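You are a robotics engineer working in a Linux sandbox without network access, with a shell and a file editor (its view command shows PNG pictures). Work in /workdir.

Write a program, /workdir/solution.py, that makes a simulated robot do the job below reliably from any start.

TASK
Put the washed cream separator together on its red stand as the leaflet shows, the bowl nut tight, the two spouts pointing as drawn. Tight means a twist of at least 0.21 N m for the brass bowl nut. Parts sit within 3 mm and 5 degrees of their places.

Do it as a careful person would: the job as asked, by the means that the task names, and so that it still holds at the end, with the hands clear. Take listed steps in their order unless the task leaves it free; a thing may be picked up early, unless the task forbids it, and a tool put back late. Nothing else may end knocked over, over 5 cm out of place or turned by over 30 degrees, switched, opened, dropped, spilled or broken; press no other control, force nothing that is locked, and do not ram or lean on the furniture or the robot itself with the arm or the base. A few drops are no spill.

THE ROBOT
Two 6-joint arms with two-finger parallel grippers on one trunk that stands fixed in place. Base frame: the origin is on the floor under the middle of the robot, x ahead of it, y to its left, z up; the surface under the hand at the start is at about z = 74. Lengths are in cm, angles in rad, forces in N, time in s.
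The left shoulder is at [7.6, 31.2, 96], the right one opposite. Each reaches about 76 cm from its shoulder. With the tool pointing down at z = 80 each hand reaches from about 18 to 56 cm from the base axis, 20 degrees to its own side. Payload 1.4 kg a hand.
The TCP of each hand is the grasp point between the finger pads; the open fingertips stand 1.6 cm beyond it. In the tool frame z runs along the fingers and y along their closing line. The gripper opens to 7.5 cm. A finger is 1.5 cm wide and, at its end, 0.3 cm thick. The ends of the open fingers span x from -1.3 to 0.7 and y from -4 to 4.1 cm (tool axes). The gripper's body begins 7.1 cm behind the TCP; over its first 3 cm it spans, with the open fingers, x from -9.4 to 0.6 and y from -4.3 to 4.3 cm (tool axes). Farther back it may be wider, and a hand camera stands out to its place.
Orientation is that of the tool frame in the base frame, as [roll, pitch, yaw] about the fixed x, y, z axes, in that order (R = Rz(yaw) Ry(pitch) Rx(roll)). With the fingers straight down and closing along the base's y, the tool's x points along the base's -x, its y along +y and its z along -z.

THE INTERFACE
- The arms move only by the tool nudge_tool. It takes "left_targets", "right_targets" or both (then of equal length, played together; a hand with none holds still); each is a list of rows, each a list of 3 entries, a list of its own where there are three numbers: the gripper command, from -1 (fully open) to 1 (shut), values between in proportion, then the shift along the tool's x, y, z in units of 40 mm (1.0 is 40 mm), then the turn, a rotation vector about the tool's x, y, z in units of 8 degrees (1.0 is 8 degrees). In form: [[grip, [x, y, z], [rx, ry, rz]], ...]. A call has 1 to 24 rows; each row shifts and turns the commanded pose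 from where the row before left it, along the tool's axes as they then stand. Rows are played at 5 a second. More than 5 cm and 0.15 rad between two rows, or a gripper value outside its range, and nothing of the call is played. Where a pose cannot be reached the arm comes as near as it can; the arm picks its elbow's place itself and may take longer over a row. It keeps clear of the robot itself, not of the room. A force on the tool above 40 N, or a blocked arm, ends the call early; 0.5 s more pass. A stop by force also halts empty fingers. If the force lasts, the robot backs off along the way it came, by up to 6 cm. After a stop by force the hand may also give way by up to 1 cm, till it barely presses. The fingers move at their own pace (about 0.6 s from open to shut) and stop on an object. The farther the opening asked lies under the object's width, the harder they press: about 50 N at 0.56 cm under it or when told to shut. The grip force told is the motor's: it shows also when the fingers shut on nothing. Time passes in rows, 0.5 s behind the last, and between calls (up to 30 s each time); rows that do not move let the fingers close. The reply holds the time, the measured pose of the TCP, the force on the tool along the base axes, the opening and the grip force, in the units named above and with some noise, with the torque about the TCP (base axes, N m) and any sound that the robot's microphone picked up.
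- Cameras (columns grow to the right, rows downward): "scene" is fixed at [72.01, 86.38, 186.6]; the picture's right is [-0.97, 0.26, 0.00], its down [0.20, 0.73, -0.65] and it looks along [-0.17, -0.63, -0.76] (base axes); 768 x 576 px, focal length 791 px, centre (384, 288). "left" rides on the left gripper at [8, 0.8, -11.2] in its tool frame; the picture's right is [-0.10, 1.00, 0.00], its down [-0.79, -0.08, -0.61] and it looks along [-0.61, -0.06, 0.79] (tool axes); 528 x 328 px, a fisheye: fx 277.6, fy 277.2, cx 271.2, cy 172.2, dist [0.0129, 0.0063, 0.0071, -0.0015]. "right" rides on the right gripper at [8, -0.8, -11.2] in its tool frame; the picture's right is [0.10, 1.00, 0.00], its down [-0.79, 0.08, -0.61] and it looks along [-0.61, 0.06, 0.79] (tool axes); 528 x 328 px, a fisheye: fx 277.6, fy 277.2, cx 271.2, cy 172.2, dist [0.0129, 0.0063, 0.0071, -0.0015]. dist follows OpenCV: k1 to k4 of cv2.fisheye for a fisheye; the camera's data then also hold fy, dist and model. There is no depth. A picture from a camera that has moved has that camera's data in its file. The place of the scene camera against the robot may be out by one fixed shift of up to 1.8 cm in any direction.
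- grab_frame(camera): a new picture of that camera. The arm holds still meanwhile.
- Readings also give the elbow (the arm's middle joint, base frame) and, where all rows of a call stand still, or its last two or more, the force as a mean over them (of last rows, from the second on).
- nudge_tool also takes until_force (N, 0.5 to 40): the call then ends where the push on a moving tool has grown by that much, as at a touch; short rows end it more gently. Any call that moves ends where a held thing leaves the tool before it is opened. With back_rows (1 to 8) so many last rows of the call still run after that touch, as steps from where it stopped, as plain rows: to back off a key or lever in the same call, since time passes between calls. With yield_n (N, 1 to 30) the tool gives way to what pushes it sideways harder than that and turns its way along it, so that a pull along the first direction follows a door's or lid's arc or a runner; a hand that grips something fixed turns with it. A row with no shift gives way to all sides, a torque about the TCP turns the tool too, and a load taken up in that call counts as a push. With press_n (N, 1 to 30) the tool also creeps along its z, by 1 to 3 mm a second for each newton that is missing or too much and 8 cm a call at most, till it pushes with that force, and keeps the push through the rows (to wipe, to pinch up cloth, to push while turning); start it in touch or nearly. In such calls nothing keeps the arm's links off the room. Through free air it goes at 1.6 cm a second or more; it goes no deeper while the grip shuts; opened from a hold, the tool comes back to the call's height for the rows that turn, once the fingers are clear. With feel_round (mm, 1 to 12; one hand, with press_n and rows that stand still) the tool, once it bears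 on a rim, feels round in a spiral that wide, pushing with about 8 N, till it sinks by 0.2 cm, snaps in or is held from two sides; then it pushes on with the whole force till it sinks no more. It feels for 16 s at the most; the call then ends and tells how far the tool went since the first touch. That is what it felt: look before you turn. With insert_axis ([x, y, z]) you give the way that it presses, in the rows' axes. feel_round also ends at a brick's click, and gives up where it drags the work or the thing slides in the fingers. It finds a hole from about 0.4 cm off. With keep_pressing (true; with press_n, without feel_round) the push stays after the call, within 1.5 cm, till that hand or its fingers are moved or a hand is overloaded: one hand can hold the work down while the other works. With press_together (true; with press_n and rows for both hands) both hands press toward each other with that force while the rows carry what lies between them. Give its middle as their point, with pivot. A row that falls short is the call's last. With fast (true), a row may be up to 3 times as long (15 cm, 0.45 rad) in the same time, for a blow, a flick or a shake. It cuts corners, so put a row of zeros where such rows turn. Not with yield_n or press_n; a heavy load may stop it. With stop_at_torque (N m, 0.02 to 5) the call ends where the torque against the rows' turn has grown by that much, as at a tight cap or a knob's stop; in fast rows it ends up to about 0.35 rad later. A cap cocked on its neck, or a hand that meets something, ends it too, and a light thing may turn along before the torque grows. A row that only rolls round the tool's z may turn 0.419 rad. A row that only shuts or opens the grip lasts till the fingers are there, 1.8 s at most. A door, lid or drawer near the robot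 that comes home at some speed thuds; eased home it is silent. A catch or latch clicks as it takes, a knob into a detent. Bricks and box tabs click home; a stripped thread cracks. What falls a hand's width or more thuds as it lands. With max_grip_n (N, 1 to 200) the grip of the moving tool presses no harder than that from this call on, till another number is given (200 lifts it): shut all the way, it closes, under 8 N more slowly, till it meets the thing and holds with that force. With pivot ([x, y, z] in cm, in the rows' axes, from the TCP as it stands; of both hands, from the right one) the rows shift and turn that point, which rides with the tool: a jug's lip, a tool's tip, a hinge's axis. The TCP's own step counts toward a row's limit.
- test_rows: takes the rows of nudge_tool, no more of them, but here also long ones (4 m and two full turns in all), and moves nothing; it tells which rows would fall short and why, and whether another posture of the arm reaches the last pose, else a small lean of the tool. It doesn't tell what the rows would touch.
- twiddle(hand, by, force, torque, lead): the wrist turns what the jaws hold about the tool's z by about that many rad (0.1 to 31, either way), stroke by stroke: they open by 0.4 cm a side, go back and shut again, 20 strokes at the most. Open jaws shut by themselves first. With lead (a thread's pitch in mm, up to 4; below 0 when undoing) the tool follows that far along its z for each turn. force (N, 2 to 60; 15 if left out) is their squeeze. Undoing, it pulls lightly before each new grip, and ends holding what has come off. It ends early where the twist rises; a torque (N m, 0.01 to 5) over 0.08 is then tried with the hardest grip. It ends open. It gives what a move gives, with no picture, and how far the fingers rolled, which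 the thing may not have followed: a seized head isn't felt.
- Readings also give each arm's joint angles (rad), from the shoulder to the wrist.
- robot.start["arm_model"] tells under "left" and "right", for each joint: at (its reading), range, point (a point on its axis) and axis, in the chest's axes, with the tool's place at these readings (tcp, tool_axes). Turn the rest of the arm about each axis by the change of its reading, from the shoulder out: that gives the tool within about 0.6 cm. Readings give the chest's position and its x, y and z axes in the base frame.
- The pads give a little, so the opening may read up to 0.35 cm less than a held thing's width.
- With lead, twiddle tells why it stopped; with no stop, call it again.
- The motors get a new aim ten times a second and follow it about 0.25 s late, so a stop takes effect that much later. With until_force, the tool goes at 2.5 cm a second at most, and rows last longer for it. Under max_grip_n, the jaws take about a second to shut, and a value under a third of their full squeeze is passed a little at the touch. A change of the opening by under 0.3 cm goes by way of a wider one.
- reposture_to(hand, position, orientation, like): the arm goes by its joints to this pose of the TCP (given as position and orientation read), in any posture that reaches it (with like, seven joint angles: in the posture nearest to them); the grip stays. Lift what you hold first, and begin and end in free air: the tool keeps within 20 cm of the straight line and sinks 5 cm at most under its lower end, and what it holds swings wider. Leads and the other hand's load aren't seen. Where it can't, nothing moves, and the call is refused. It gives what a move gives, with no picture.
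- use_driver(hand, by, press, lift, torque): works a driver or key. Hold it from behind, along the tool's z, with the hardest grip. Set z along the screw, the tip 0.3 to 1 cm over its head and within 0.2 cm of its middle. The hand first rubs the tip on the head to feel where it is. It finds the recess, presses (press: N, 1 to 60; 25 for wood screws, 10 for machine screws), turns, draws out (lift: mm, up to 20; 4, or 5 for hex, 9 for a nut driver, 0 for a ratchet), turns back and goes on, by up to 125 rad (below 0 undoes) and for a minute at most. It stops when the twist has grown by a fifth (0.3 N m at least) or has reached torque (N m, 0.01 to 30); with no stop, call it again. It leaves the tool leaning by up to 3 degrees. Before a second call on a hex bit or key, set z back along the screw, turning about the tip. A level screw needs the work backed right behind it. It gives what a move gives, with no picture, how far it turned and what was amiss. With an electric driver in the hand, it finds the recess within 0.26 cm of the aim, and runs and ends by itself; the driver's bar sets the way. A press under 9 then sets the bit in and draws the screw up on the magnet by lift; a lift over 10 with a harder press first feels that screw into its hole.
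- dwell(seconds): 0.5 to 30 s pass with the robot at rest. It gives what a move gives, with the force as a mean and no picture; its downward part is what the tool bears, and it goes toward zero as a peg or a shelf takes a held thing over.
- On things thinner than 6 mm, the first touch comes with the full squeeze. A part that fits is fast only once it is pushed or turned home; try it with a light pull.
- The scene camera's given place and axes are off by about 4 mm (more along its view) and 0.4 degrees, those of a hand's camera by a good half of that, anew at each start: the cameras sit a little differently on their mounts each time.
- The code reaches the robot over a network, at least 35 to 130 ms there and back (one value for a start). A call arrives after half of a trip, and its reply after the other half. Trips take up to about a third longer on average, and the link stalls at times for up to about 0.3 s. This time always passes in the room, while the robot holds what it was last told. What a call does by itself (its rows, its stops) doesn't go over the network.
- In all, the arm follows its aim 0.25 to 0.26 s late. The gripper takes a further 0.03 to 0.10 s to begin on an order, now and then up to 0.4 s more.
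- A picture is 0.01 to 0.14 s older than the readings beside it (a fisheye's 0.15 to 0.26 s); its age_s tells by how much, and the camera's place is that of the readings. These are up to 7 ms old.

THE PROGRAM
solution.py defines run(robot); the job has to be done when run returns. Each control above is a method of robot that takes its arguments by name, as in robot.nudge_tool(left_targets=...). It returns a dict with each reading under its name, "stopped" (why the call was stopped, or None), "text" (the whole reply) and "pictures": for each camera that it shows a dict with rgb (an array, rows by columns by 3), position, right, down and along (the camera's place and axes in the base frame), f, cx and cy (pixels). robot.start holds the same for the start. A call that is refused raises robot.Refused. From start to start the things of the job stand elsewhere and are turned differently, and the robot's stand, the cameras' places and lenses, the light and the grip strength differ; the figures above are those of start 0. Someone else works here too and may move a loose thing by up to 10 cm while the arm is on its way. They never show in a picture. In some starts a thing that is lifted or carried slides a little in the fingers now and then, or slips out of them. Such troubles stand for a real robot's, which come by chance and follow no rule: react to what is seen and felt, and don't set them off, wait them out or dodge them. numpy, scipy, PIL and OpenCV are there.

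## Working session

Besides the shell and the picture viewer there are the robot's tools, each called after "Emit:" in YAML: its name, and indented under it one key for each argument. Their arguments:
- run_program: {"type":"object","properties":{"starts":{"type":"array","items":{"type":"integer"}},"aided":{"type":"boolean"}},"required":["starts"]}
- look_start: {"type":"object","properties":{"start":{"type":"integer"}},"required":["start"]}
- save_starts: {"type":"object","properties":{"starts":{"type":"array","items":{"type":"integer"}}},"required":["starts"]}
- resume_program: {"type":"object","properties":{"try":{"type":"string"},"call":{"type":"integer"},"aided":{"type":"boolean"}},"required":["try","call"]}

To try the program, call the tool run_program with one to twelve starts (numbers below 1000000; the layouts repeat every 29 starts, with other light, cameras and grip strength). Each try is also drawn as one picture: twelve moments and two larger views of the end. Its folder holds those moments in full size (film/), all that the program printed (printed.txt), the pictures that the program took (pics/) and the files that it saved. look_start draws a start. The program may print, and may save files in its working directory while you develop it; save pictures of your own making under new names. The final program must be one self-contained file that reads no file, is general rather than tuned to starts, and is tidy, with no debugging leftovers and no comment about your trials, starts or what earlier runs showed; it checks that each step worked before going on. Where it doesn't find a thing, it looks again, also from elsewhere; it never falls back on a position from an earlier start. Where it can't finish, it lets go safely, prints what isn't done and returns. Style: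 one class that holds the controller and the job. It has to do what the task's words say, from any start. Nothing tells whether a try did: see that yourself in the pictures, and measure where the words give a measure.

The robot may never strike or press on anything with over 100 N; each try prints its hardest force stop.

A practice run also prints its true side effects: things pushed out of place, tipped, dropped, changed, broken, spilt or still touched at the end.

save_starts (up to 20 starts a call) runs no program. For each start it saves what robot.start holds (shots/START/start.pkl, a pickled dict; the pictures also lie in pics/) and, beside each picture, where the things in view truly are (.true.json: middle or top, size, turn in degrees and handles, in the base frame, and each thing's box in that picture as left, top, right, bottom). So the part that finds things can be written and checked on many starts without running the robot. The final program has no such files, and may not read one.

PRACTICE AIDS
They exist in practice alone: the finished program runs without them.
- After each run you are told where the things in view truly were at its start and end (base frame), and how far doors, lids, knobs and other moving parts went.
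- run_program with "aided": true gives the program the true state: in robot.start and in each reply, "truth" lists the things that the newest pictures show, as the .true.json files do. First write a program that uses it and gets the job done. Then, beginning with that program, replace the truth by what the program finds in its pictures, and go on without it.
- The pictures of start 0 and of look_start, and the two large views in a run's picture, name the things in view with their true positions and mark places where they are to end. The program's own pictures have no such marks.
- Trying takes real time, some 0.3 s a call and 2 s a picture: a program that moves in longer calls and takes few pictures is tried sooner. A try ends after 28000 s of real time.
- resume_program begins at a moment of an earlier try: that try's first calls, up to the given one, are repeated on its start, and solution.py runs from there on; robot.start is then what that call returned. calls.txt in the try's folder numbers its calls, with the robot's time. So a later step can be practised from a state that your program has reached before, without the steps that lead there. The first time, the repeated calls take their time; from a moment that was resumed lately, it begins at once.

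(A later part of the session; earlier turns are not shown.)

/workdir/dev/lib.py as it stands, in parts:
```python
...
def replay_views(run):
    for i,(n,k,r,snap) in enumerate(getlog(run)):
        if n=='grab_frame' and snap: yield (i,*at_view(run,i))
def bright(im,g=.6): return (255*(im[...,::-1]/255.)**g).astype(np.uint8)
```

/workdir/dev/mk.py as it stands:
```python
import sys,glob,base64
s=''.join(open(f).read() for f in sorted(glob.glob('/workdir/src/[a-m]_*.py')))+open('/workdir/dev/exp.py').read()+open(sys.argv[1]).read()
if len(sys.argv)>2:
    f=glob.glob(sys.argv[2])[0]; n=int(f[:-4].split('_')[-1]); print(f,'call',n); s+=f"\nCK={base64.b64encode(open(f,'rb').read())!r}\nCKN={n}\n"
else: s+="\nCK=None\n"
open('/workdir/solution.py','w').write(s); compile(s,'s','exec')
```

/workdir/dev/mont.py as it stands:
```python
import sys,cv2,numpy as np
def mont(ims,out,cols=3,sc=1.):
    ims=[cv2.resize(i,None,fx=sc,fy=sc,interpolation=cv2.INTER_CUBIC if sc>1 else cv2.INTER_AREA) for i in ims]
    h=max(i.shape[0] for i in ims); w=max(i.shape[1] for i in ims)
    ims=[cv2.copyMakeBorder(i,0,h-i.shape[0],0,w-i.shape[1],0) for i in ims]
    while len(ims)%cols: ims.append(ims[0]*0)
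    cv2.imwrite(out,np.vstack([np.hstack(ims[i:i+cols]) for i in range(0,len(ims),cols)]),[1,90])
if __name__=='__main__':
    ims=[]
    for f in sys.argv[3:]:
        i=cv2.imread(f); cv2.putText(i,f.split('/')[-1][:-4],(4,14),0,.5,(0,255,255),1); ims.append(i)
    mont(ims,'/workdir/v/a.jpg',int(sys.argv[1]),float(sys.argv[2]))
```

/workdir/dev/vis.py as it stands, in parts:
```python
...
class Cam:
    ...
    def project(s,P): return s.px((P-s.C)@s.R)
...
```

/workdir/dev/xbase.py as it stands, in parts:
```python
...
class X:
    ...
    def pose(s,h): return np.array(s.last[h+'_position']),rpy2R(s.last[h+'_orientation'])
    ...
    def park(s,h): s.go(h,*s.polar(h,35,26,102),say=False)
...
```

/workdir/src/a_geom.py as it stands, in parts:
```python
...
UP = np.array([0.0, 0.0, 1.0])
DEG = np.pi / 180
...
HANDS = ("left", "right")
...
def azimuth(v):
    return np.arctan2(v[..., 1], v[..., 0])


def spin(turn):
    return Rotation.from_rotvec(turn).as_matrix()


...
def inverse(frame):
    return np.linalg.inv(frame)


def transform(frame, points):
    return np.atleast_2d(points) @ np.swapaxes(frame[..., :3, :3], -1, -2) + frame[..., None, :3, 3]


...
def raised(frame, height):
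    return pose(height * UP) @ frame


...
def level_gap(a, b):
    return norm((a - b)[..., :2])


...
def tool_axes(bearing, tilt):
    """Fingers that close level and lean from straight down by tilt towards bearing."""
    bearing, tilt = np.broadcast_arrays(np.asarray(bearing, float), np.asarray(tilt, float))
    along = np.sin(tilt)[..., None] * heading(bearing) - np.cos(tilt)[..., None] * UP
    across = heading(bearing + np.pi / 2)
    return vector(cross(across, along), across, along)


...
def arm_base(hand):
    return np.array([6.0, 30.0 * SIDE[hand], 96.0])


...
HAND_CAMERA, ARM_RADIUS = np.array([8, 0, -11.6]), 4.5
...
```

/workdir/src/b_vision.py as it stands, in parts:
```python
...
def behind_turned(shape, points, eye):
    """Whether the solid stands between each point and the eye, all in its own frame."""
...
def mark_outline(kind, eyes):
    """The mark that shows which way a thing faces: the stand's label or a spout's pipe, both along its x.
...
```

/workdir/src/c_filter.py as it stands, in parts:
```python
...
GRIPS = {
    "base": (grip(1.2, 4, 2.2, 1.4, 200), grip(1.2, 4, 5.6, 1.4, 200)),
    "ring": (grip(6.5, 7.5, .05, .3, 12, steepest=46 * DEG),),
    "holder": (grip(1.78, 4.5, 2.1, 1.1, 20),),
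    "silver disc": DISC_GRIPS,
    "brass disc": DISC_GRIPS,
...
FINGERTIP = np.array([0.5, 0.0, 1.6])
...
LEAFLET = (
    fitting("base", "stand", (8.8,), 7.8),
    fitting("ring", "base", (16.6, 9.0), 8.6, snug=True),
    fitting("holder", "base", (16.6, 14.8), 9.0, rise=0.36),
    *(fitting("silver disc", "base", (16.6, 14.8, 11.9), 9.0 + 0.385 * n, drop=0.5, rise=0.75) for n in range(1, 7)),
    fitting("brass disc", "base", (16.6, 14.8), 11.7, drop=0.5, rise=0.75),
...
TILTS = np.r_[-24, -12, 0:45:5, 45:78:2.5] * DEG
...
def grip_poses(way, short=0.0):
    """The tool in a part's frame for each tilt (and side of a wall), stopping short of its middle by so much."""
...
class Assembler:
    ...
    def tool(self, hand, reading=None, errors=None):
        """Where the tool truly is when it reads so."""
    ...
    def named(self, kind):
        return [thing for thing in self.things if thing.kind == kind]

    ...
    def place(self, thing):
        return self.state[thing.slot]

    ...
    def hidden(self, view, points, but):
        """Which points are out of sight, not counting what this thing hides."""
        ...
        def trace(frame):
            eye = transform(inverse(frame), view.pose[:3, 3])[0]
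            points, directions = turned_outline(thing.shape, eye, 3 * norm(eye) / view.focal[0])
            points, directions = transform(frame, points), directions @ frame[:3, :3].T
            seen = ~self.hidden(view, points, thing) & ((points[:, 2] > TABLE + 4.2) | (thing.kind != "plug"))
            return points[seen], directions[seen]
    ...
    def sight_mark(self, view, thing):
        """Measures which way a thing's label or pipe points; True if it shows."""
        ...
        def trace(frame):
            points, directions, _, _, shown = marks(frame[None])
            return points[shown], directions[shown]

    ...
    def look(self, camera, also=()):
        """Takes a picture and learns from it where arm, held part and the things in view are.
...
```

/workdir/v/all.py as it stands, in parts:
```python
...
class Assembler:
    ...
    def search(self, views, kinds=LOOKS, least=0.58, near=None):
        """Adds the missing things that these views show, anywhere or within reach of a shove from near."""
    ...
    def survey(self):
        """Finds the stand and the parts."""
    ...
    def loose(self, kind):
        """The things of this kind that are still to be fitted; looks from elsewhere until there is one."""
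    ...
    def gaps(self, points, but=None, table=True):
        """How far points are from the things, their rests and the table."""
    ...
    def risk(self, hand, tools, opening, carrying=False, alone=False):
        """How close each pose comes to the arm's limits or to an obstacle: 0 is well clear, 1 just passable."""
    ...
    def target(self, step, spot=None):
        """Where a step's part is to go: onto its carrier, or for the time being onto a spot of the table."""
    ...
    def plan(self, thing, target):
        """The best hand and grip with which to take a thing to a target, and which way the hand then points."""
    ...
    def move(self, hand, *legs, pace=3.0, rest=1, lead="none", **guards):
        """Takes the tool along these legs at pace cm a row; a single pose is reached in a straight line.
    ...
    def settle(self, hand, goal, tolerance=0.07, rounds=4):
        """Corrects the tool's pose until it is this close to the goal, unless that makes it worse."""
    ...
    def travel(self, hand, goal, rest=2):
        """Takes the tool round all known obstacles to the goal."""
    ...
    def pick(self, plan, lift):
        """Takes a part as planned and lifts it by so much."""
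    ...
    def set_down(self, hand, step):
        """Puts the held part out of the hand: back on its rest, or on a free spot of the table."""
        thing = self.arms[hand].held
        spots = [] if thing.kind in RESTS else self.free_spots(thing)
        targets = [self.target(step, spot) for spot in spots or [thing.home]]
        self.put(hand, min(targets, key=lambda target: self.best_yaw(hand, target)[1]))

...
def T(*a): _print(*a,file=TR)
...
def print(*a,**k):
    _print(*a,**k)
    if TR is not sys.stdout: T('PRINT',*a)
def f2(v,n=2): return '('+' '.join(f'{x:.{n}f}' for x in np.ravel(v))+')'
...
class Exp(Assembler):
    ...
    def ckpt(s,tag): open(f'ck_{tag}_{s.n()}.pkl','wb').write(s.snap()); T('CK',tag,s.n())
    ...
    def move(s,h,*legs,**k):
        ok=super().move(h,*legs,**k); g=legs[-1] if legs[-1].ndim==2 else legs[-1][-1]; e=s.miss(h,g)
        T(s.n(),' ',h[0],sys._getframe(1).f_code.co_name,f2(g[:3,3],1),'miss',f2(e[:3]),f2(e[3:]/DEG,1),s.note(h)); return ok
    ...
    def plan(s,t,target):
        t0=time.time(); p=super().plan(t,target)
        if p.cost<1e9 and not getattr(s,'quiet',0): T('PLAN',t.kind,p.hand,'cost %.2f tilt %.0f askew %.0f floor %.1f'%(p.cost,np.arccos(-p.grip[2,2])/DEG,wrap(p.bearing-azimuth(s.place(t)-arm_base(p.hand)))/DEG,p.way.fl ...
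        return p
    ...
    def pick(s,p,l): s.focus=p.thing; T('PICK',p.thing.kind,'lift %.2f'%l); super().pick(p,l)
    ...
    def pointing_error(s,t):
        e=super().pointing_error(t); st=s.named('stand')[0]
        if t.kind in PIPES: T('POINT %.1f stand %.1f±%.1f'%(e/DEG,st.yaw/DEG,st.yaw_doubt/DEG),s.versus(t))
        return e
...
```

```bash
cd /workdir/runs; python - <<'E'
import glob,re
for f in sorted(glob.glob('030_start*/trace.txt')):
    o=[];on=0
    for l in open(f):
        if l.startswith('STEP yellow'): on=1
        if l.startswith('STEP chamber'): on=0
        if not on: continue
        if l.startswith('PLAN'): pl=' '.join(l.split()[3:4]+l.split()[6:10]+l.split()[13:14])
        if l.startswith('PICK'): o.append('\n   ['+pl+']')
        if l.startswith('LOWER'): o.append('LOW')
        if ' open ' in l: o.append('open')
        m=re.search(r'LOOK (\w+) .*yellow spout\(.* yaw(\S+)±(\S+) TRUE.* yaw(\S+)',l)
        if m: o.append('%s%.1f'%(m[1][0],(float(m[2])-float(m[4])+180)%360-180))
    print(f[4:11],' '.join(o))
E
awk '/STEP yellow/{f=1} /CK 13/{f=0} f' 030_start15/trace.txt | grep -vE "LOOK scene|route" | cut -c1-150 | sed -n 8,60p
```

```text
start1/ 
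   [right tilt 40 askew -80 5.6] r-0.1 r0.6 s0.3 r-0.7 s-0.7 r0.4 s0.3 r-0.1 s-0.2 r-0.1 s-0.1 LOW open r-0.1 s-0.1 r-0.1 r-0.1 r-0.1
start10 
   [right tilt 48 askew -65 5.6] r-0.4 r1.3 s1.3 r1.9 s1.8 r1.3 s1.3 r1.1 s1.1 r1.2 s1.2 LOW r1.8 s1.8 r1.8 s1.9 open r1.9 s1.9 r1.9 r1.9 r1.9
start11 
   [right tilt 45 askew 41 -5.6] r0.1 r3.2 s1.0 r-0.6 s-0.6 r-1.0 s-0.9 r-1.4 s-1.4 r-1.0 s-1.1 LOW r-1.3 s-1.4 r-1.8 s-1.8 open r-0.3 s-0.3
start13 
   [right tilt 55 askew -79 5.6] r-0.7 r1.5 s1.2 r1.0 s0.8 r0.4 s0.3 r-0.4 s-0.4 r0.4 s0.5 LOW r1.3 s1.2 r3.2 s3.1 open r3.1 s3.1 r3.1 r3.1 r3.1 
   [left tilt 45 askew -17 5.6] l-1.0 l-3.5 s-3.6 l-5.2 s-5.1 l-4.7 s-4.6 l-3.6 s-3.5 l-3.0 s-2.9 LOW l-3.2 s-3.2 l-2.2 s-2.2 open l-1.6 s-1.6
start14 
   [right tilt 30 askew 29 5.6] r0.2 r-1.9 s-1.9 r-1.2 s-1.3 r-1.8 s-0.8 r-2.0 s-2.0 r-1.4 s-1.4 LOW open r-2.8 s-2.8
start15 
   [right tilt 45 askew -78 5.6] r-0.2 r1.6 s1.5 r1.3 s1.2 r0.0 s0.2 r0.1 s0.1 r0.3 s0.2 LOW r-0.1 s-0.2 r0.0 s0.0 open r0.0 s0.0 
   [left tilt 35 askew -10 5.6] l-0.3 l-1.7 s-0.8 l-1.0 s-1.0 l-0.8 s-0.8 l-1.8 s-1.8 l-1.9 s-1.8 LOW l-1.8 s-1.8 open l-2.5 s-2.5
start17 
   [right tilt 45 askew 32 -5.6] r0.0 r-1.3 s-1.3 r-0.6 s-0.5 r-1.5 s-1.4 r-0.9 s-0.8 r-0.9 s-0.9 LOW r-0.6 s-0.7 open r-0.6 s-0.6
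start19 
   [right tilt 45 askew 27 -5.6] r0.6 r-53.9 s-53.9 r-52.8 s0.2 r0.5 s-0.1 s-0.2 r-0.1 s0.0 r0.2 s0.4 r-0.2 s0.0 LOW open 
   [right tilt 45 askew 57 -5.6] r-0.2 r0.0 r1.6 s1.8 r-1.2 s-0.3 r-0.1 s0.2 r-0.6 s-0.2 r-0.3 s0.1 LOW r-0.2 s0.1 open r-0.1 s1.2
start26 
   [right tilt 20 askew 93 -5.6] r-0.6 
   [right tilt 25 askew 23 -5.6] r-0.6 r-1.1 s-1.0 r0.5 s0.6 r-0.3 s-0.3 r0.1 s0.1 r0.2 s0.3 LOW open r0.4 s0.3
start5/ 
   [right tilt 40 askew 77 -5.6] r-0.2 r-1.1 s-1.3 r-0.5 s-0.4 r-0.5 s-0.6 r-0.6 s-0.6 r-2.1 s-2.0 LOW open r-2.0 s-2.0 r-2.0 r-2.0 r-2.0
start8/ 
   [right tilt 55 askew 11 -5.6] r-0.4 r-2.5 s-2.4 r-3.4 s-3.3 r-2.6 s-2.6 r-2.8 s-2.9 r-2.5 s-2.6 LOW open r-3.0 s-3.0
start9/ 
   [right tilt 30 askew 41 -5.6] r0.7 r-0.3 s-0.3 r-1.6 s-1.5 r-0.9 s-0.8 r-0.4 s-0.4 r-0.8 s-0.9 LOW r0.2 s0.1 open r0.6 s0.6
582   r pick (45.1 -29.7 79.9) miss (-0.03 0.05 0.03) (0.3 -0.1 -0.3) F(0 0 2) Tz0.05/0.01 w2.05 g0.0 
583   r pick (45.1 -29.7 77.4) miss (-0.03 0.16 -0.02) (0.1 0.2 -0.2) F(-1 1 1) Tz-0.03/-0.01 w2.05 g0.1 
584   r settle (45.1 -29.7 77.4) miss (-0.01 0.07 0.01) (0.2 0.1 0.2) F(-3 -1 1) Tz0.03/0.02 w2.05 g0.0 
585   r shut F(3 1 3) Tz-0.01/0.01 w0.29 g60.3 
586   r pick (45.1 -29.7 79.9) miss (0.09 -0.02 0.28) (0.0 -0.2 -0.1) F(-0 -0 -3) Tz-0.01/0.01 w0.29 g60.0 
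587 LOOK right ok 2 lost [] True 0.55 yellow spout(39.53 -31.01 76.20) yaw56.6±0.7 TRUE(0.53 -0.23 -0.10) tilt0 yaw55.0
590   r travel (47.2 2.6 96.0) miss (0.44 -0.10 0.48) (0.9 -0.3 -0.6) F(-7 -4 -3) Tz0.03/0.02 w0.29 g60.4 
591 LOOK right ok 3 lost ['plug0.27'] True 0.66 yellow spout(52.42 3.08 91.95) lean1.2 yaw-130.7±0.5 TRUE(0.29 -0.16 -0.15) tilt1 yaw-132.0
593   r lower (47.3 2.6 94.6) miss (0.20 0.19 0.19) (0.7 -0.9 0.2) F(1 1 -0) Tz-0.05/-0.01 w0.29 g59.8 
594 LOOK right ok 2 lost ['plug0.16'] True 0.66 yellow spout(52.55 2.89 90.84) lean1.2 yaw-131.0±0.5 TRUE(0.12 0.16 -0.24) tilt1 yaw-131.0
596   r settle (47.3 2.6 94.5) miss (0.02 -0.04 0.08) (0.1 -0.2 0.0) F(-2 -1 -2) Tz-0.05/0.0 w0.29 g59.4 
597   r lower (47.3 2.6 91.6) miss (-0.01 0.04 -0.03) (-0.0 -0.0 0.0) F(3 2 0) Tz-0.06/-0.01 w0.29 g60.1 
598 LOOK right ok 2 lost ['plug0.26'] True 0.65 yellow spout(52.75 3.28 88.10) lean0.5 yaw-130.9±0.5 TRUE(0.22 -0.13 -0.10) tilt1 yaw-131.0
600   r settle (47.2 2.5 91.4) miss (0.02 -0.10 -0.07) (-0.4 -0.1 0.1) F(3 2 0) Tz-0.04/-0.01 w0.29 g59.7 
601   r settle (47.2 2.5 91.4) miss (0.01 -0.10 -0.02) (-0.4 0.0 -0.0) F(2 2 -0) Tz-0.03/0.02 w0.29 g59.9 
602   r settle (47.2 2.4 91.4) miss (-0.06 -0.00 0.00) (-0.2 0.4 -0.4) F(-3 -1 -2) Tz-0.06/0.03 w0.29 g59.5 
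603   r settle (47.2 2.5 91.4) miss (0.01 0.00 0.03) (-0.1 0.1 -0.1) F(-0 -0 -1) Tz0.03/0.01 w0.29 g60.1 
604   r lower (47.2 2.5 90.9) miss (0.12 0.07 -0.08) (0.1 -0.1 -0.1) F(-2 -2 -2) Tz0.04/0.02 w0.29 g59.5 
605   r lower (47.2 2.5 90.5) miss (-0.07 0.00 -0.20) (-0.1 0.2 -0.0) F(-1 -0 2) Tz0.06/0.03 w0.29 g59.7 
606 LOOK right ok 4 lost [] True 0.69 yellow spout(52.87 3.22 87.24) lean0.3 yaw-130.7±0.5 TRUE(0.30 -0.26 0.06) tilt0 yaw-131.0
LOWER yellow spout True (0, 0)
608   r settle (47.1 2.5 90.7) miss (0.02 -0.05 0.18) (0.2 -0.2 -0.0) F(2 0 1) Tz0.04/-0.01 w0.29 g60.1 
609   r settle (47.1 2.5 90.7) miss (-0.03 0.04 0.14) (0.1 -0.2 -0.0) F(1 1 -2) Tz0.06/0.0 w0.29 g59.8 
610   r settle (47.1 2.5 90.7) miss (-0.02 0.00 -0.01) (0.2 -0.1 0.3) F(5 1 -1) Tz0.05/0.05 w0.29 g60.5 
611 LOOK right ok 4 lost [] True 0.68 yellow spout(52.74 3.09 87.18) lean0.1 yaw-131.1±0.5 TRUE(0.33 -0.24 -0.08) tilt0 yaw-131.0
613   r settle (47.1 2.6 90.7) miss (0.03 0.01 -0.00) (0.0 -0.1 -0.1) F(3 1 -1) Tz0.03/0.03 w0.29 g59.8 
614 LOOK right ok 4 lost [] True 0.68 yellow spout(52.71 3.18 87.15) lean0.1 yaw-131.0±0.5 TRUE(0.36 -0.23 -0.05) tilt0 yaw-131.0
616   r open F(6 3 -0) Tz0.01/0.03 w1.98 g0.2 
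617 LOOK right ok 4 lost [] True 0.69 yellow spout(52.67 3.15 86.96) yaw-131.0±0.6 TRUE(0.30 -0.20 0.04) tilt0 yaw-131.0
MISFIT yellow spout 0.27 (-0.02 -0.03 -0.02) lean (0.2 0.1) yellow spout(52.69 3.13 86.98) yaw-131.0±0.5 TRUE(0.28 -0.18 0.02) tilt0 yaw-131.0
619   r leave (47.2 2.6 94.0) miss (-0.13 -0.13 0.01) (-0.2 0.5 0.1) F(-1 -1 -2) Tz0.01/0.03 w1.98 g0.1 
POINT 40.4 stand 179.4±0.5 yellow spout(52.69 3.13 86.98) yaw-131.0±0.5 TRUE(0.28 -0.18 0.02) tilt0 yaw-131.0
PLAN yellow spout left cost 0.03 tilt 35 askew -10 floor 1.9 (-0.5 5.6 3.5) 0.5s
PICK yellow spout lift 5.60
621   r travel (17.0 -53.6 100.0) miss (-0.29 0.18 -0.72) (1.1 -0.3 -1.1) F(-1 2 -2) Tz0.05/0.0 w7.49 g0.0 
623   l travel (55.9 7.8 94.6) miss (-0.08 -0.07 -0.25) (0.4 0.4 0.4) F(-6 3 -2) Tz-0.04/0.02 w2.01 g0.0 
624 LOOK left ok 6 lost [] True 0.66 yellow spout(52.69 3.13 86.99) yaw-131.3±0.5 TRUE(0.28 -0.17 0.01) tilt0 yaw-131.0
625   l pick (55.9 7.8 93.0) miss (0.19 -0.10 0.08) (-0.4 -0.3 0.0) F(2 0 2) Tz-0.04/0.04 w2.01 g0.1 
626   l settle (55.9 7.8 93.0) miss (-0.06 0.01 -0.09) (-0.0 -0.0 -0.2) F(-5 3 -1) Tz-0.01/0.02 w2.01 g0.1 
627   l pick (55.9 7.8 90.5) miss (0.01 -0.05 0.04) (-0.1 -0.2 -0.3) F(1 0 1) Tz-0.01/0.06 w2.01 g0.1 
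628   l shut F(2 -0 1) Tz-0.04/0.03 w0.3 g59.8 
629   l pick (56.0 7.8 95.9) miss (0.07 -0.09 0.12) (0.0 0.1 -0.1) F(-4 2 -3) Tz0.03/0.04 w0.3 g60.0 
630 LOOK left ok 4 lost [] True 0.59 yellow spout(52.51 3.29 92.53) lean0.7 yaw-136.7±1.1 TRUE(0.30 -0.18 -0.03) tilt1 yaw-135.0
632   l travel (51.8 8.8 95.9) miss (0.08 -0.21 0.16) (-0.4 -0.2 0.4) F(5 0 -1) Tz-0.05/0.02 w0.3 g60.3 
633 LOOK left ok 4 lost [] True 0.59 yellow spout(52.47 3.50 92.37) lean0.5 yaw-91.0±0.6 TRUE(0.33 -0.15 -0.17) tilt1 yaw-90.0
635   l lower (51.8 8.7 94.4) miss (0.22 -0.11 -0.05) (-0.2 -0.4 0.0) F(4 -1 0) Tz-0.04/0.01 w0.3 g59.9 
636 LOOK left ok 4 lost [] True 0.60 yellow spout(52.33 3.36 91.14) lean0.5 yaw-90.8±0.5 TRUE(0.37 -0.11 -0.14) tilt1 yaw-90.0
638   l settle (51.8 8.7 94.3) miss (0.00 -0.01 -0.10) (0.1 0.1 -0.0) F(-0 -0 0) Tz-0.04/0.03 w0.3 g60.3 
639   l lower (51.8 8.7 91.4) miss (-0.04 0.04 -0.14) (0.2 0.1 -0.1) F(0 0 1) Tz-0.04/0.04 w0.3 g60.8 
640 LOOK left ok 5 lost [] True 0.59 yellow spout(52.64 3.11 88.32) lean0.4 yaw-90.8±0.5 TRUE(0.31 -0.16 -0.02) tilt0 yaw-89.0
642   l settle (51.8 8.7 91.3) miss (-0.02 0.05 0.08) (0.1 0.0 -0.0) F(-4 3 0) Tz-0.01/0.02 w0.3 g59.8 
643   l lower (51.8 8.7 90.7) miss (0.08 0.02 -0.07) (0.0 -0.1 -0.1) F(1 0 1) Tz-0.01/0.01 w0.3 g59.7 
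644   l lower (51.8 8.7 90.3) miss (-0.05 -0.03 0.01) (0.1 -0.1 -0.0) F(1 -0 1) Tz-0.06/0.02 w0.3 g60.1 
```

```bash
cd /workdir; cp -r src v/src_bak7; cd runs; python - <<'E'
import glob,re,numpy as np
R=[]
for f in sorted(glob.glob('0[23][80]_start*/trace.txt')):
    st=0
    for l in open(f):
        if l.startswith('PLAN') and 'spout' in l: w=l.split(); pl=(w[1],w[3],float(w[7]),float(w[13]))
        if l.startswith('PICK'): st=1 if 'spout' in l else 0; lift=l.split()[-1]
        m=re.search(r'LOOK (\w+) .*spout\(.* yaw(\S+)±(\S+) TRUE.* yaw(\S+)',l)
        if st==1 and m: y0=float(m[4])
        if st==1 and ' shut ' in l: st=2
        if st==2 and m: R.append(pl+(lift,((float(m[4])-y0+180)%360-180)*np.sign(pl[3]))); st=0
for k in('white','yellow'): print(k,' '.join('%s%.0f%s:%.0f'%(r[1][0],r[2],'' if r[4]=='2.50' else 'F',r[5]) for r in sorted(R,key=lambda r:r[2]) if r[0]==k))
E
cd ../dev; cat > k7.py <<'E'
def job(A):
    A.survey(); A.ckpt('s'); st={s.kind:s for s in LEAFLET}
    fl,tk,ye=(A.named(k)[0] for k in('float','tank','yellow spout'))
    if A.plan(fl,A.target(st['float'])).cost>7:
        h='right'
        # where does the hand's camera meet the table
        best=None
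        for x,y in product(range(50,64,2),range(-50,-30,2)):
            p=np.array([x,y,79.5]); F=pose(p,tool_axes(azimuth(p-arm_base(h)),68*DEG))
            c=transform(F,HAND_CAMERA)[0]; c[2]=75; g=min(A.gaps(c[None],table=False)[0],A.gaps(p[None]-3*UP,table=False)[0])
            if best is None or g>best[0]: best=(g,F)
        F=best[1]; T('probe',best[0]); A.arms[h].grip=0.5; A.travel(h,raised(F,2),rest=3); A.look(h); A.settle(h,F)
        for k in range(1,9):
            A.move(h,raised(F,-.35*k),pace=.2,rest=2,lead='same'); T('  cam z %.2f tip z %.2f'%(transform(A.tool(h),HAND_CAMERA)[0,2]-74,transform(A.tool(h),FINGERTIP)[0,2]-74))
        A.look('scene'); A.look(h); A.move(h,raised(F,3))
    elif A.plan(tk,A.target(st['tank'])).cost>7:
        for _ in range(3):
            tk=A.loose('tank')[0]; p=A.plan(tk,A.target(st['tank']))
            try: A.pick(p,2.5); A.set_down(p.hand,st['tank']); break
            except Mishap as m: T('MISHAP',m); A.failures.append(p)
    else:
        for ye in (ye,A.named('white spout')[0]):
            h=min(HANDS,key=lambda h:level_gap(A.place(ye),arm_base(h))); way=GRIPS[ye.kind][0]; G=grip_poses(way); A.focus=ye; A.arms[h].grip=1-2.4/3.75; n=0
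            az=azimuth(A.place(ye)-arm_base(h))
            for side,(b,ti) in product((0,1),((-70,8),(-45,11),(-20,14),(0,8),(20,11),(45,14),(70,9))):
                g=lambda z:pose(A.place(ye)+z*UP,spin((az+b*DEG)*UP))@G[side*len(TILTS)+ti]
                if A.risk(h,np.array([g(0),g(4)]),3).max()>.6: continue
                A.travel(h,g(4),rest=3); A.look(h); A.move(h,g(.2),pace=.8,lead='now',rest=3); A.look(h); A.move(h,g(4),pace=1)
            A.park(h); A.look('scene')
E
python mk.py k7.py
```

```text
white r30F:3 l30F:-1 r30:-2 r35F:-2 l35F:-1 l35:0 l35:-0 r35F:-3 l35:-6 l35:-2 l35:-3 l35:-1 l40:-2 r40F:-2 l45F:-3 l45:-2 l45:-5 l45:-1 l45:-2 l45:-0 r48F:-2 l48:-2 l48F:-2 l48:-1 l52:-4 l55:-2 r58:-5 l58F:-3 l58:-4 l60:-3 l60:-5 l63:-6 l72:-5 l72:-14 l72:-30
yellow r15:1 r25:-0 r30:-1 r30:0 r30:-2 r30:-1 r30:-1 r35:-2 l35F:-2 l35F:-4 l40F:-3 l40F:-3 l40F:-1 r40:-2 r40:-2 l45F:-4 r45:-1 r45:-4 r45:-3 l45F:-2 r45:-1 r45:-3 r45:-55 r45:-2 l48F:-2 r48:-3 r50:-1 r52:-4 r52:-2 r55:-4 r55:-3 r55:-4
```

Emit:
run_program:
  starts: [13,17,14,15]
  aided: true

```text
start 13: the program ran to its end; ended at 69 s after 36 calls; force stops 5, the hardest at 50 N; side effects: none; picture: runs/031_start13/film.png
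truly, at the start (base frame, cm): bowl base middle [73.7, 12.0, 78.4], turned -5.0 degrees; black sealing ring middle [43.9, 8.6, 75.6], turned -90.0 degrees; disc holder middle [39.6, -0.8, 76.3], turned -168.0 degrees; silver disc middle [40.9, 44.3, 77.7], turned -83.0 degrees; silver disc middle [42.0, 36.0, 77.7], turned -83.0 degrees; silver disc middle [44.1, 19.3, 77.7], turned -83.0 degrees; silver disc middle [49.2, 45.3, 77.7], turned -83.0 degrees; silver disc middle [50.3, 37.0, 77.7], turned -83.0 degrees; silver disc middle [51.4, 28.7, 77.7], turned -83.0 degrees; brass disc middle [43.0, 27.6, 78.2], turned -83.0 degrees; bowl hood middle [63.5, 21.1, 77.0], turned 167.0 degrees; white milk spout middle [67.7, 40.3, 77.3], turned 129.0 degrees; yellow cream spout middle [43.9, -21.6, 76.0], turned 84.0 degrees; blue float chamber middle [66.0, -9.5, 75.8], turned -90.0 degrees; orange float middle [72.0, 2.0, 75.0], turned 122.0 degrees; milk tank middle [71.5, -25.5, 78.2], turned -90.0 degrees
truly, at the end (base frame, cm): bowl base middle [73.7, 12.0, 78.4], turned -5.0 degrees; black sealing ring middle [43.9, 8.6, 75.6], turned -90.0 degrees; disc holder middle [39.6, -0.8, 76.3], turned -168.0 degrees; silver disc middle [40.9, 44.3, 77.7], turned -83.0 degrees; silver disc middle [42.0, 36.0, 77.7], turned -83.0 degrees; silver disc middle [44.1, 19.3, 77.7], turned -83.0 degrees; silver disc middle [49.2, 45.3, 77.7], turned -83.0 degrees; silver disc middle [50.3, 37.0, 77.7], turned -83.0 degrees; silver disc middle [51.4, 28.7, 77.7], turned -83.0 degrees; brass disc middle [43.0, 27.6, 78.2], turned -83.0 degrees; bowl hood middle [63.5, 21.1, 77.0], turned 167.0 degrees; white milk spout middle [67.7, 40.3, 77.3], turned 129.0 degrees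; yellow cream spout middle [43.9, -21.6, 76.0], turned 84.0 degrees; blue float chamber middle [66.0, -9.5, 75.8], turned -90.0 degrees; orange float middle [72.0, 2.0, 75.0], turned 122.0 degrees; milk tank middle [71.5, -25.5, 78.2], turned -90.0 degrees
calls 36 real 68 cpu 9 MB 210

start 17: the program ran to its end; ended at 72 s after 34 calls; force stops 4, the hardest at 49 N; side effects: none; picture: runs/031_start17/film.png
truly, at the start (base frame, cm): bowl base middle [54.1, 20.3, 78.4], turned -175.0 degrees; black sealing ring middle [34.6, 6.3, 75.6], turned -89.0 degrees; disc holder middle [35.8, -9.3, 76.3], turned -31.0 degrees; silver disc middle [36.2, 41.5, 77.7], turned -89.0 degrees; silver disc middle [36.3, 33.1, 77.7], turned -89.0 degrees; silver disc middle [36.5, 16.3, 77.7], turned -89.0 degrees; silver disc middle [44.6, 41.5, 77.7], turned -89.0 degrees; silver disc middle [44.7, 33.1, 77.7], turned -89.0 degrees; silver disc middle [44.8, 24.7, 77.7], turned -89.0 degrees; brass disc middle [36.4, 24.7, 78.2], turned -89.0 degrees; bowl hood middle [64.8, 15.3, 77.0], turned -23.0 degrees; white milk spout middle [62.1, 36.5, 77.3], turned -117.0 degrees; yellow cream spout middle [43.5, -39.9, 76.0], turned -85.0 degrees; blue float chamber middle [68.5, 2.7, 75.8], turned 86.0 degrees; orange float middle [57.7, -16.1, 75.0], turned -49.0 degrees; milk tank middle [82.3, -32.8, 78.2], turned 151.0 degrees
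truly, at the end (base frame, cm): bowl base middle [54.1, 20.3, 78.4], turned -175.0 degrees; black sealing ring middle [34.6, 6.3, 75.6], turned -89.0 degrees; disc holder middle [35.8, -9.3, 76.3], turned -31.0 degrees; silver disc middle [36.2, 41.5, 77.7], turned -89.0 degrees; silver disc middle [36.3, 33.1, 77.7], turned -89.0 degrees; silver disc middle [36.5, 16.3, 77.7], turned -89.0 degrees; silver disc middle [44.6, 41.5, 77.7], turned -89.0 degrees; silver disc middle [44.7, 33.1, 77.7], turned -89.0 degrees; silver disc middle [44.8, 24.7, 77.7], turned -89.0 degrees; brass disc middle [36.4, 24.7, 78.2], turned -89.0 degrees; bowl hood middle [64.8, 15.3, 77.0], turned -23.0 degrees; white milk spout middle [62.1, 36.5, 77.3], turned -117.0 degrees; yellow cream spout middle [43.5, -39.9, 76.0], turned -85.0 degrees; blue float chamber middle [68.5, 2.7, 75.8], turned 86.0 degrees; orange float middle [57.7, -16.1, 75.0], turned -49.0 degrees; milk tank middle [82.3, -32.8, 78.2], turned 151.0 degrees
calls 34 real 79 cpu 13 MB 223

start 14: the program ran to its end; ended at 149 s after 86 calls; force stops 0; side effects: none; picture: runs/031_start14/film.png
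truly, at the start (base frame, cm): bowl base middle [69.3, 0.4, 78.4], turned -92.0 degrees; black sealing ring middle [35.5, -10.0, 75.6], turned -91.0 degrees; disc holder middle [39.7, -38.9, 76.3], turned -63.0 degrees; silver disc middle [36.2, 24.7, 77.7], turned -88.0 degrees; silver disc middle [36.5, 16.3, 77.7], turned -88.0 degrees; silver disc middle [37.0, -0.5, 77.7], turned -88.0 degrees; silver disc middle [44.6, 25.0, 77.7], turned -88.0 degrees; silver disc middle [44.8, 16.6, 77.7], turned -88.0 degrees; silver disc middle [45.1, 8.2, 77.7], turned -88.0 degrees; brass disc middle [36.7, 7.9, 78.2], turned -88.0 degrees; bowl hood middle [67.5, -10.2, 77.0], turned 158.0 degrees; white milk spout middle [60.4, 18.4, 77.3], turned -102.0 degrees; yellow cream spout middle [43.9, -53.4, 76.0], turned -91.0 degrees; blue float chamber middle [67.2, -27.1, 75.8], turned -141.0 degrees; orange float middle [51.5, -26.7, 75.0], turned 22.0 degrees; milk tank middle [64.9, -45.7, 78.2], turned -91.0 degrees
truly, at the end (base frame, cm): bowl base middle [69.3, 0.4, 78.4], turned -92.0 degrees; black sealing ring middle [35.5, -10.0, 75.6], turned -91.0 degrees; disc holder middle [39.7, -38.9, 76.3], turned -63.0 degrees; silver disc middle [36.2, 24.7, 77.7], turned -88.0 degrees; silver disc middle [36.5, 16.3, 77.7], turned -88.0 degrees; silver disc middle [37.0, -0.5, 77.7], turned -88.0 degrees; silver disc middle [44.6, 25.0, 77.7], turned -88.0 degrees; silver disc middle [44.8, 16.6, 77.7], turned -88.0 degrees; silver disc middle [45.1, 8.2, 77.7], turned -88.0 degrees; brass disc middle [36.7, 7.9, 78.2], turned -88.0 degrees; bowl hood middle [67.5, -10.2, 77.0], turned 158.0 degrees; white milk spout middle [60.4, 18.4, 77.3], turned -102.0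 degrees; yellow cream spout middle [43.9, -53.4, 76.0], turned -91.0 degrees; blue float chamber middle [67.2, -27.1, 75.8], turned -141.0 degrees; orange float middle [51.5, -26.7, 75.0], turned 22.0 degrees; milk tank middle [64.9, -45.7, 78.2], turned -91.0 degrees
calls 86 real 154 cpu 15 MB 228

start 15: the program ran to its end; ended at 149 s after 87 calls; force stops 0; side effects: none; picture: runs/031_start15/film.png
truly, at the start (base frame, cm): bowl base middle [65.9, 16.4, 78.4], turned 79.0 degrees; black sealing ring middle [38.8, 3.2, 75.6], turned -92.0 degrees; disc holder middle [38.7, -7.4, 76.3], turned 110.0 degrees; silver disc middle [36.6, 39.9, 77.7], turned -91.0 degrees; silver disc middle [36.4, 31.5, 77.7], turned -91.0 degrees; silver disc middle [36.2, 14.7, 77.7], turned -91.0 degrees; silver disc middle [45.0, 39.8, 77.7], turned -91.0 degrees; silver disc middle [44.8, 31.4, 77.7], turned -91.0 degrees; silver disc middle [44.7, 23.0, 77.7], turned -91.0 degrees; brass disc middle [36.3, 23.1, 78.2], turned -91.0 degrees; bowl hood middle [71.2, 6.1, 77.0], turned -108.0 degrees; white milk spout middle [63.7, 33.2, 77.3], turned 128.0 degrees; yellow cream spout middle [41.7, -29.0, 76.0], turned 56.0 degrees; blue float chamber middle [60.8, -13.1, 75.8], turned 97.0 degrees; orange float middle [48.5, -11.7, 75.0], turned 100.0 degrees; milk tank middle [66.8, -30.5, 78.2], turned -95.0 degrees
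truly, at the end (base frame, cm): bowl base middle [65.9, 16.4, 78.4], turned 79.0 degrees; black sealing ring middle [38.8, 3.2, 75.6], turned -92.0 degrees; disc holder middle [38.7, -7.4, 76.3], turned 110.0 degrees; silver disc middle [36.6, 39.9, 77.7], turned -91.0 degrees; silver disc middle [36.4, 31.5, 77.7], turned -91.0 degrees; silver disc middle [36.2, 14.7, 77.7], turned -91.0 degrees; silver disc middle [45.0, 39.8, 77.7], turned -91.0 degrees; silver disc middle [44.8, 31.4, 77.7], turned -91.0 degrees; silver disc middle [44.7, 23.0, 77.7], turned -91.0 degrees; brass disc middle [36.3, 23.1, 78.2], turned -91.0 degrees; bowl hood middle [71.2, 6.1, 77.0], turned -108.0 degrees; white milk spout middle [63.7, 33.2, 77.3], turned 128.0 degrees; yellow cream spout middle [41.7, -29.0, 76.0], turned 56.0 degrees; blue float chamber middle [60.8, -13.1, 75.8], turned 97.0 degrees; orange float middle [48.5, -11.7, 75.0], turned 100.0 degrees; milk tank middle [66.8, -30.5, 78.2], turned -95.0 degrees
calls 87 real 152 cpu 16 MB 227
```

```bash
cd /workdir/runs; for s in 13 17; do sed -n '/^PLAN/,$p' 031_start$s/trace.txt | cut -c1-130 | head -18; done; grep -E "PLAN float|RELAY" 030_start17/trace.txt; for s in 14 15; do python - $s <<'E'
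import re,sys
o=[]
for l in open(f'031_start{sys.argv[1]}/trace.txt'):
    m=re.search(r'LOOK (\w+) .* (\w+) spout\(.* yaw(\S+)±(\S+) TRUE.* yaw(\S+)',l)
    if m: o.append('%s%s%.1f'%(m[2][0],m[1][0],(float(m[3])-float(m[5])+180)%360-180))
print(*o)
E
done
```

```text
PLAN float right cost 24.49 tilt 65 askew -16 floor 0.8 (-0.7 -0.0 2.0) 0.0s
probe 9.0
    route risk 0.49 legs 2 top 100 0.1s
20   r travel (50.0 -50.0 81.5) miss (0.01 -0.16 0.01) (-0.5 -0.4 0.0) F(-2 1 3) Tz0.01/-0.01 w1.93 g0.0 
21 LOOK right ok 1 lost []
22   r settle (50.0 -50.0 79.5) miss (0.04 -0.04 0.10) (-0.2 -0.0 0.3) F(-2 2 3) Tz0.02/0.03 w1.93 g0.0 
23   r settle (50.0 -50.0 79.5) miss (-0.04 0.05 -0.12) (0.5 0.2 -0.0) F(-0 -0 1) Tz-0.02/-0.01 w1.93 g0.0 
24   r settle (50.0 -50.0 79.5) miss (-0.07 0.05 -0.06) (0.2 0.2 -0.4) F(-2 -0 2) Tz0.02/-0.02 w1.93 g0.0 
25   r settle (50.0 -50.0 79.5) miss (0.05 -0.04 0.05) (-0.1 0.1 -0.1) F(0 -0 -2) Tz0.03/0.01 w1.93 g0.1 
26   r job (50.0 -50.0 79.2) miss (0.18 -0.00 0.07) (-0.2 -0.3 -0.1) F(-2 1 2) Tz0.0/-0.01 w1.93 g0.0 
  cam z 2.10 tip z 4.01
27   r job (50.0 -50.0 78.8) miss (0.20 -0.06 0.12) (-0.3 -0.4 -0.2) F(-6 2 8) Tz0.04/0.02 w1.93 g0.1 
  cam z 1.73 tip z 3.61
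28   r job (50.0 -50.0 78.5) miss (0.19 -0.06 -0.10) (-0.3 -0.5 -0.1) F(-9 4 21) Tz0.05/-0.01 w1.93 g0.2 
  cam z 1.62 tip z 3.47
29   r job (50.0 -50.0 78.1) miss (0.18 -0.09 -0.47) (-0.4 -0.7 -0.1) F(-3 1 9) Tz-0.1/-0.02 w1.93 g0.0 stopped in row 3 (right ha
  cam z 1.69 tip z 3.49
30   r job (50.0 -50.0 77.8) miss (0.17 -0.09 -0.75) (-0.5 -1.0 -0.2) F(-2 2 9) Tz-0.03/-0.01 w1.93 g0.1 stopped in row 4 (right h
PLAN float left cost 24.49 tilt 60 askew 2 floor 0.8 (-0.8 -0.0 2.1) 0.1s
probe 3.700000047683716
    route risk 0.49 legs 2 top 100 0.1s
21   r travel (50.0 -50.0 81.5) miss (0.08 -0.03 0.12) (-0.6 -0.5 0.2) F(-1 1 2) Tz-0.06/0.02 w1.91 g0.0 
22 LOOK right ok 2 lost []
23   r settle (50.0 -50.0 79.5) miss (-0.04 0.01 -0.08) (-0.0 -0.0 0.1) F(-2 1 2) Tz-0.04/0.0 w1.91 g0.0 
24   r job (50.0 -50.0 79.2) miss (-0.04 0.02 -0.09) (-0.0 -0.0 0.1) F(-2 1 4) Tz-0.07/0.02 w1.91 g0.0 
  cam z 2.18 tip z 4.17
25   r job (50.0 -50.0 78.8) miss (-0.06 -0.08 -0.07) (-0.0 -0.0 0.0) F(-3 1 2) Tz-0.02/0.01 w1.91 g0.0 
  cam z 1.81 tip z 3.80
26   r job (50.0 -50.0 78.5) miss (-0.08 -0.04 -0.25) (-0.0 -0.1 0.0) F(-7 3 18) Tz0.03/0.0 w1.91 g0.1 
  cam z 1.64 tip z 3.63
27   r job (50.0 -50.0 78.1) miss (-0.09 -0.06 -0.50) (-0.0 -0.2 0.0) F(-14 5 35) Tz0.01/0.01 w1.91 g0.0 
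  cam z 1.57 tip z 3.54
28   r job (50.0 -50.0 77.8) miss (-0.07 -0.01 -0.94) (-0.1 -0.3 0.0) F(-2 1 8) Tz-0.01/0.0 w1.91 g0.1 stopped in row 2 (right han
  cam z 1.69 tip z 3.62
29   r job (50.0 -50.0 77.4) miss (-0.04 0.12 -1.27) (-0.1 -0.3 0.1) F(-2 1 10) Tz-0.14/0.01 w1.91 g0.0 stopped in row 5 (right ha
  cam z 1.68 tip z 3.60
PLAN float right cost 0.04 tilt 48 askew -4 floor 0.8 (-0.8 -0.0 2.3) 1.0s
PLAN float right cost 0.04 tilt 48 askew -4 floor 0.8 (-0.8 -0.0 2.3) 0.2s
PLAN float right cost 0.04 tilt 48 askew -4 floor 0.8 (-0.8 -0.0 2.3) 0.4s
yr0.6 yr0.6 yr0.6 yr0.6 yr0.2 yr0.2 yr0.0 yr0.0 yr-0.2 yr-1.0 yr-1.0 yr-0.9 yr-0.9 yr-0.9 yr-0.9 yr-0.9 yr-0.9 yr-0.9 yr-0.9 yr-0.9 yr-1.1 yr-1.1 yr-1.1 yr-1.1 ys-1.1 ws0.1
yr-0.1 yr-0.1 yr0.4 yr0.7 yr0.7 yr0.7 yr0.7 yr0.7 yr0.7 yr0.7 yr0.7 yr0.7 yr0.7 yr0.8 yr0.7 yr1.2 yr1.0 yr1.0 yr1.0 yr1.0 yr1.0 yr1.0 yr1.0 yr1.0 ys0.8 ws-0.1
```

```bash
cd /workdir/dev; cat > y3.py <<'E'
from lib import *
ims=[]; D=[]
for run,yaw in (('031_start14',-91),('031_start15',56)):
    for i,A,c in replay_views(run):
        if i<20 or c=='scene': continue
        t=A.named('yellow spout')[0]; v=A.look(c); F=pose(A.place(t),spin(yaw*DEG*UP)); eye=transform(inverse(F),v.pose[:3,3])[0]
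        t.yaw,t.yaw_doubt=yaw*DEG,8*DEG; ok=A.sight_mark(v,t)
        m=mark_outline(t.kind,eye[None])[:,0]; P=transform(F,m[0]); sh=~(behind_turned(t.shape,m[0],np.repeat(eye[None],24,0))|A.hidden(v,P,t))
        print(run[-2:],i,f2(eye,1),sh.sum(),ok,'%.1f±%.1f'%(t.yaw/DEG-yaw,t.yaw_doubt/DEG),end=' | ' if i%2 else '\n')
        if sh.sum()>11:
            px=project(v,P); c0=np.clip(px[sh].mean(0).astype(int),50,v.size-51); im=cv2.resize(bright(v.rgb,.8)[c0[1]-50:c0[1]+50,c0[0]-50:c0[0]+50],None,fx=3,fy=3,interpolation=cv2.INTER_CUBIC)
            for u in np.round((px[sh]-c0+50.5)*3-.5).astype(int): cv2.circle(im,tuple(int(a) for a in u),1,(255,0,255),-1)
            cv2.putText(im,'%d z%.0f %.1f'%(i,eye[2],t.yaw/DEG-yaw),(3,14),0,.5,(0,0,255),1); ims.append((eye[2],im))
ims=[m for z,m in sorted(ims,key=lambda x:x[0])][:15]
ims+=[ims[0]*0]*(-len(ims)%5)
cv2.imwrite('../v/pipes.png',np.vstack([np.hstack(ims[k:k+5]) for k in range(0,len(ims),5)]))
E
python y3.py
```

```text
14 20 (-13.6 -22.6 35.0) 21 True 0.8±0.7
14 23 (-13.5 -4.7 13.5) 3 False 0.0±8.0 | 14 25 (-13.3 -4.8 9.6) 0 False 0.0±8.0 | 14 28 (-11.1 -10.3 9.9) 1 False 0.0±8.0
14 30 (-11.1 -10.3 6.0) 0 False 0.0±8.0
14 33 (-5.7 -14.1 8.0) 15 True -1.9±1.1 | 14 35 (-5.8 -14.2 4.2) 12 False 0.0±8.0 | 14 38 (-0.1 -14.1 13.4) 23 True -0.6±0.8
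14 40 (-0.2 -14.3 9.5) 11 False 0.0±8.0
14 43 (10.4 -11.3 8.0) 20 True -0.7±0.9 | 14 45 (10.4 -11.3 4.1) 24 True -3.0±0.8 | 14 48 (13.7 -5.4 12.4) 5 False 0.0±8.0
14 50 (13.6 -5.4 8.4) 21 True -0.7±0.7
14 54 (-11.9 6.3 13.4) 4 False 0.0±8.0
14 56 (-11.8 6.5 9.8) 0 False 0.0±8.0
14 59 (-14.5 0.5 10.0) 0 False 0.0±8.0 | 14 61 (-14.6 0.4 6.0) 0 False 0.0±8.0 | 14 64 (-10.3 -9.0 13.4) 9 False 0.0±8.0
14 66 (-10.1 -9.0 9.5) 1 False 0.0±8.0
14 69 (-6.5 -13.0 9.8) 13 False 0.0±8.0 | 14 71 (-6.5 -13.0 6.1) 11 False 0.0±8.0 | 14 74 (-0.4 -14.8 8.0) 23 True -2.1±1.0
14 76 (-0.5 -14.9 4.1) 15 True 6.9±1.7
14 79 (5.3 -12.9 12.2) 8 False 0.0±8.0 | 14 81 (5.4 -13.0 8.4) 14 False 0.0±8.0 | 15 21 (-10.6 13.5 34.9) 21 True -0.3±0.7 | 15 24 (3.1 13.8 13.2) 23 True 0.7±0.8
15 26 (2.9 13.9 9.3) 14 False 0.0±8.0
15 29 (-2.8 14.9 9.6) 20 True 2.1±1.0 | 15 31 (-3.0 14.8 5.8) 16 True 2.3±1.2 | 15 34 (-12.1 7.5 13.2) 4 False 0.0±8.0
15 36 (-12.1 7.5 9.3) 0 False 0.0±8.0
15 39 (-14.8 3.5 9.6) 0 False 0.0±8.0 | 15 41 (-14.7 3.5 5.8) 0 False 0.0±8.0 | 15 44 (-15.1 -2.8 7.8) 0 False 0.0±8.0
15 46 (-15.0 -3.0 4.0) 0 False 0.0±8.0
15 49 (-11.9 -8.8 12.0) 0 False 0.0±8.0 | 15 51 (-11.7 -9.0 8.3) 0 False 0.0±8.0 | 15 55 (11.6 7.0 13.2) 13 False 0.0±8.0 | 15 57 (11.9 6.9 9.5) 24 True 0.9±0.7 | 15 60 (8.0 12.3 9.5) 24 True 0.7±0.8
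15 62 (7.9 12.4 5.8) 24 True 2.5±0.9
15 65 (-2.5 13.6 13.1) 20 True 0.7±0.8 | 15 67 (-2.6 13.5 9.3) 7 False 0.0±8.0 | 15 70 (-8.0 12.4 9.6) 8 False 0.0±8.0
15 72 (-7.9 12.4 5.8) 5 False 0.0±8.0
15 75 (-12.6 8.1 7.6) 0 False 0.0±8.0 | 15 77 (-12.5 8.0 3.9) 0 False 0.0±8.0 | 15 80 (-14.2 2.0 11.9) 0 False 0.0±8.0
15 82 (-14.0 2.1 8.3) 0 False 0.0±8.0
```

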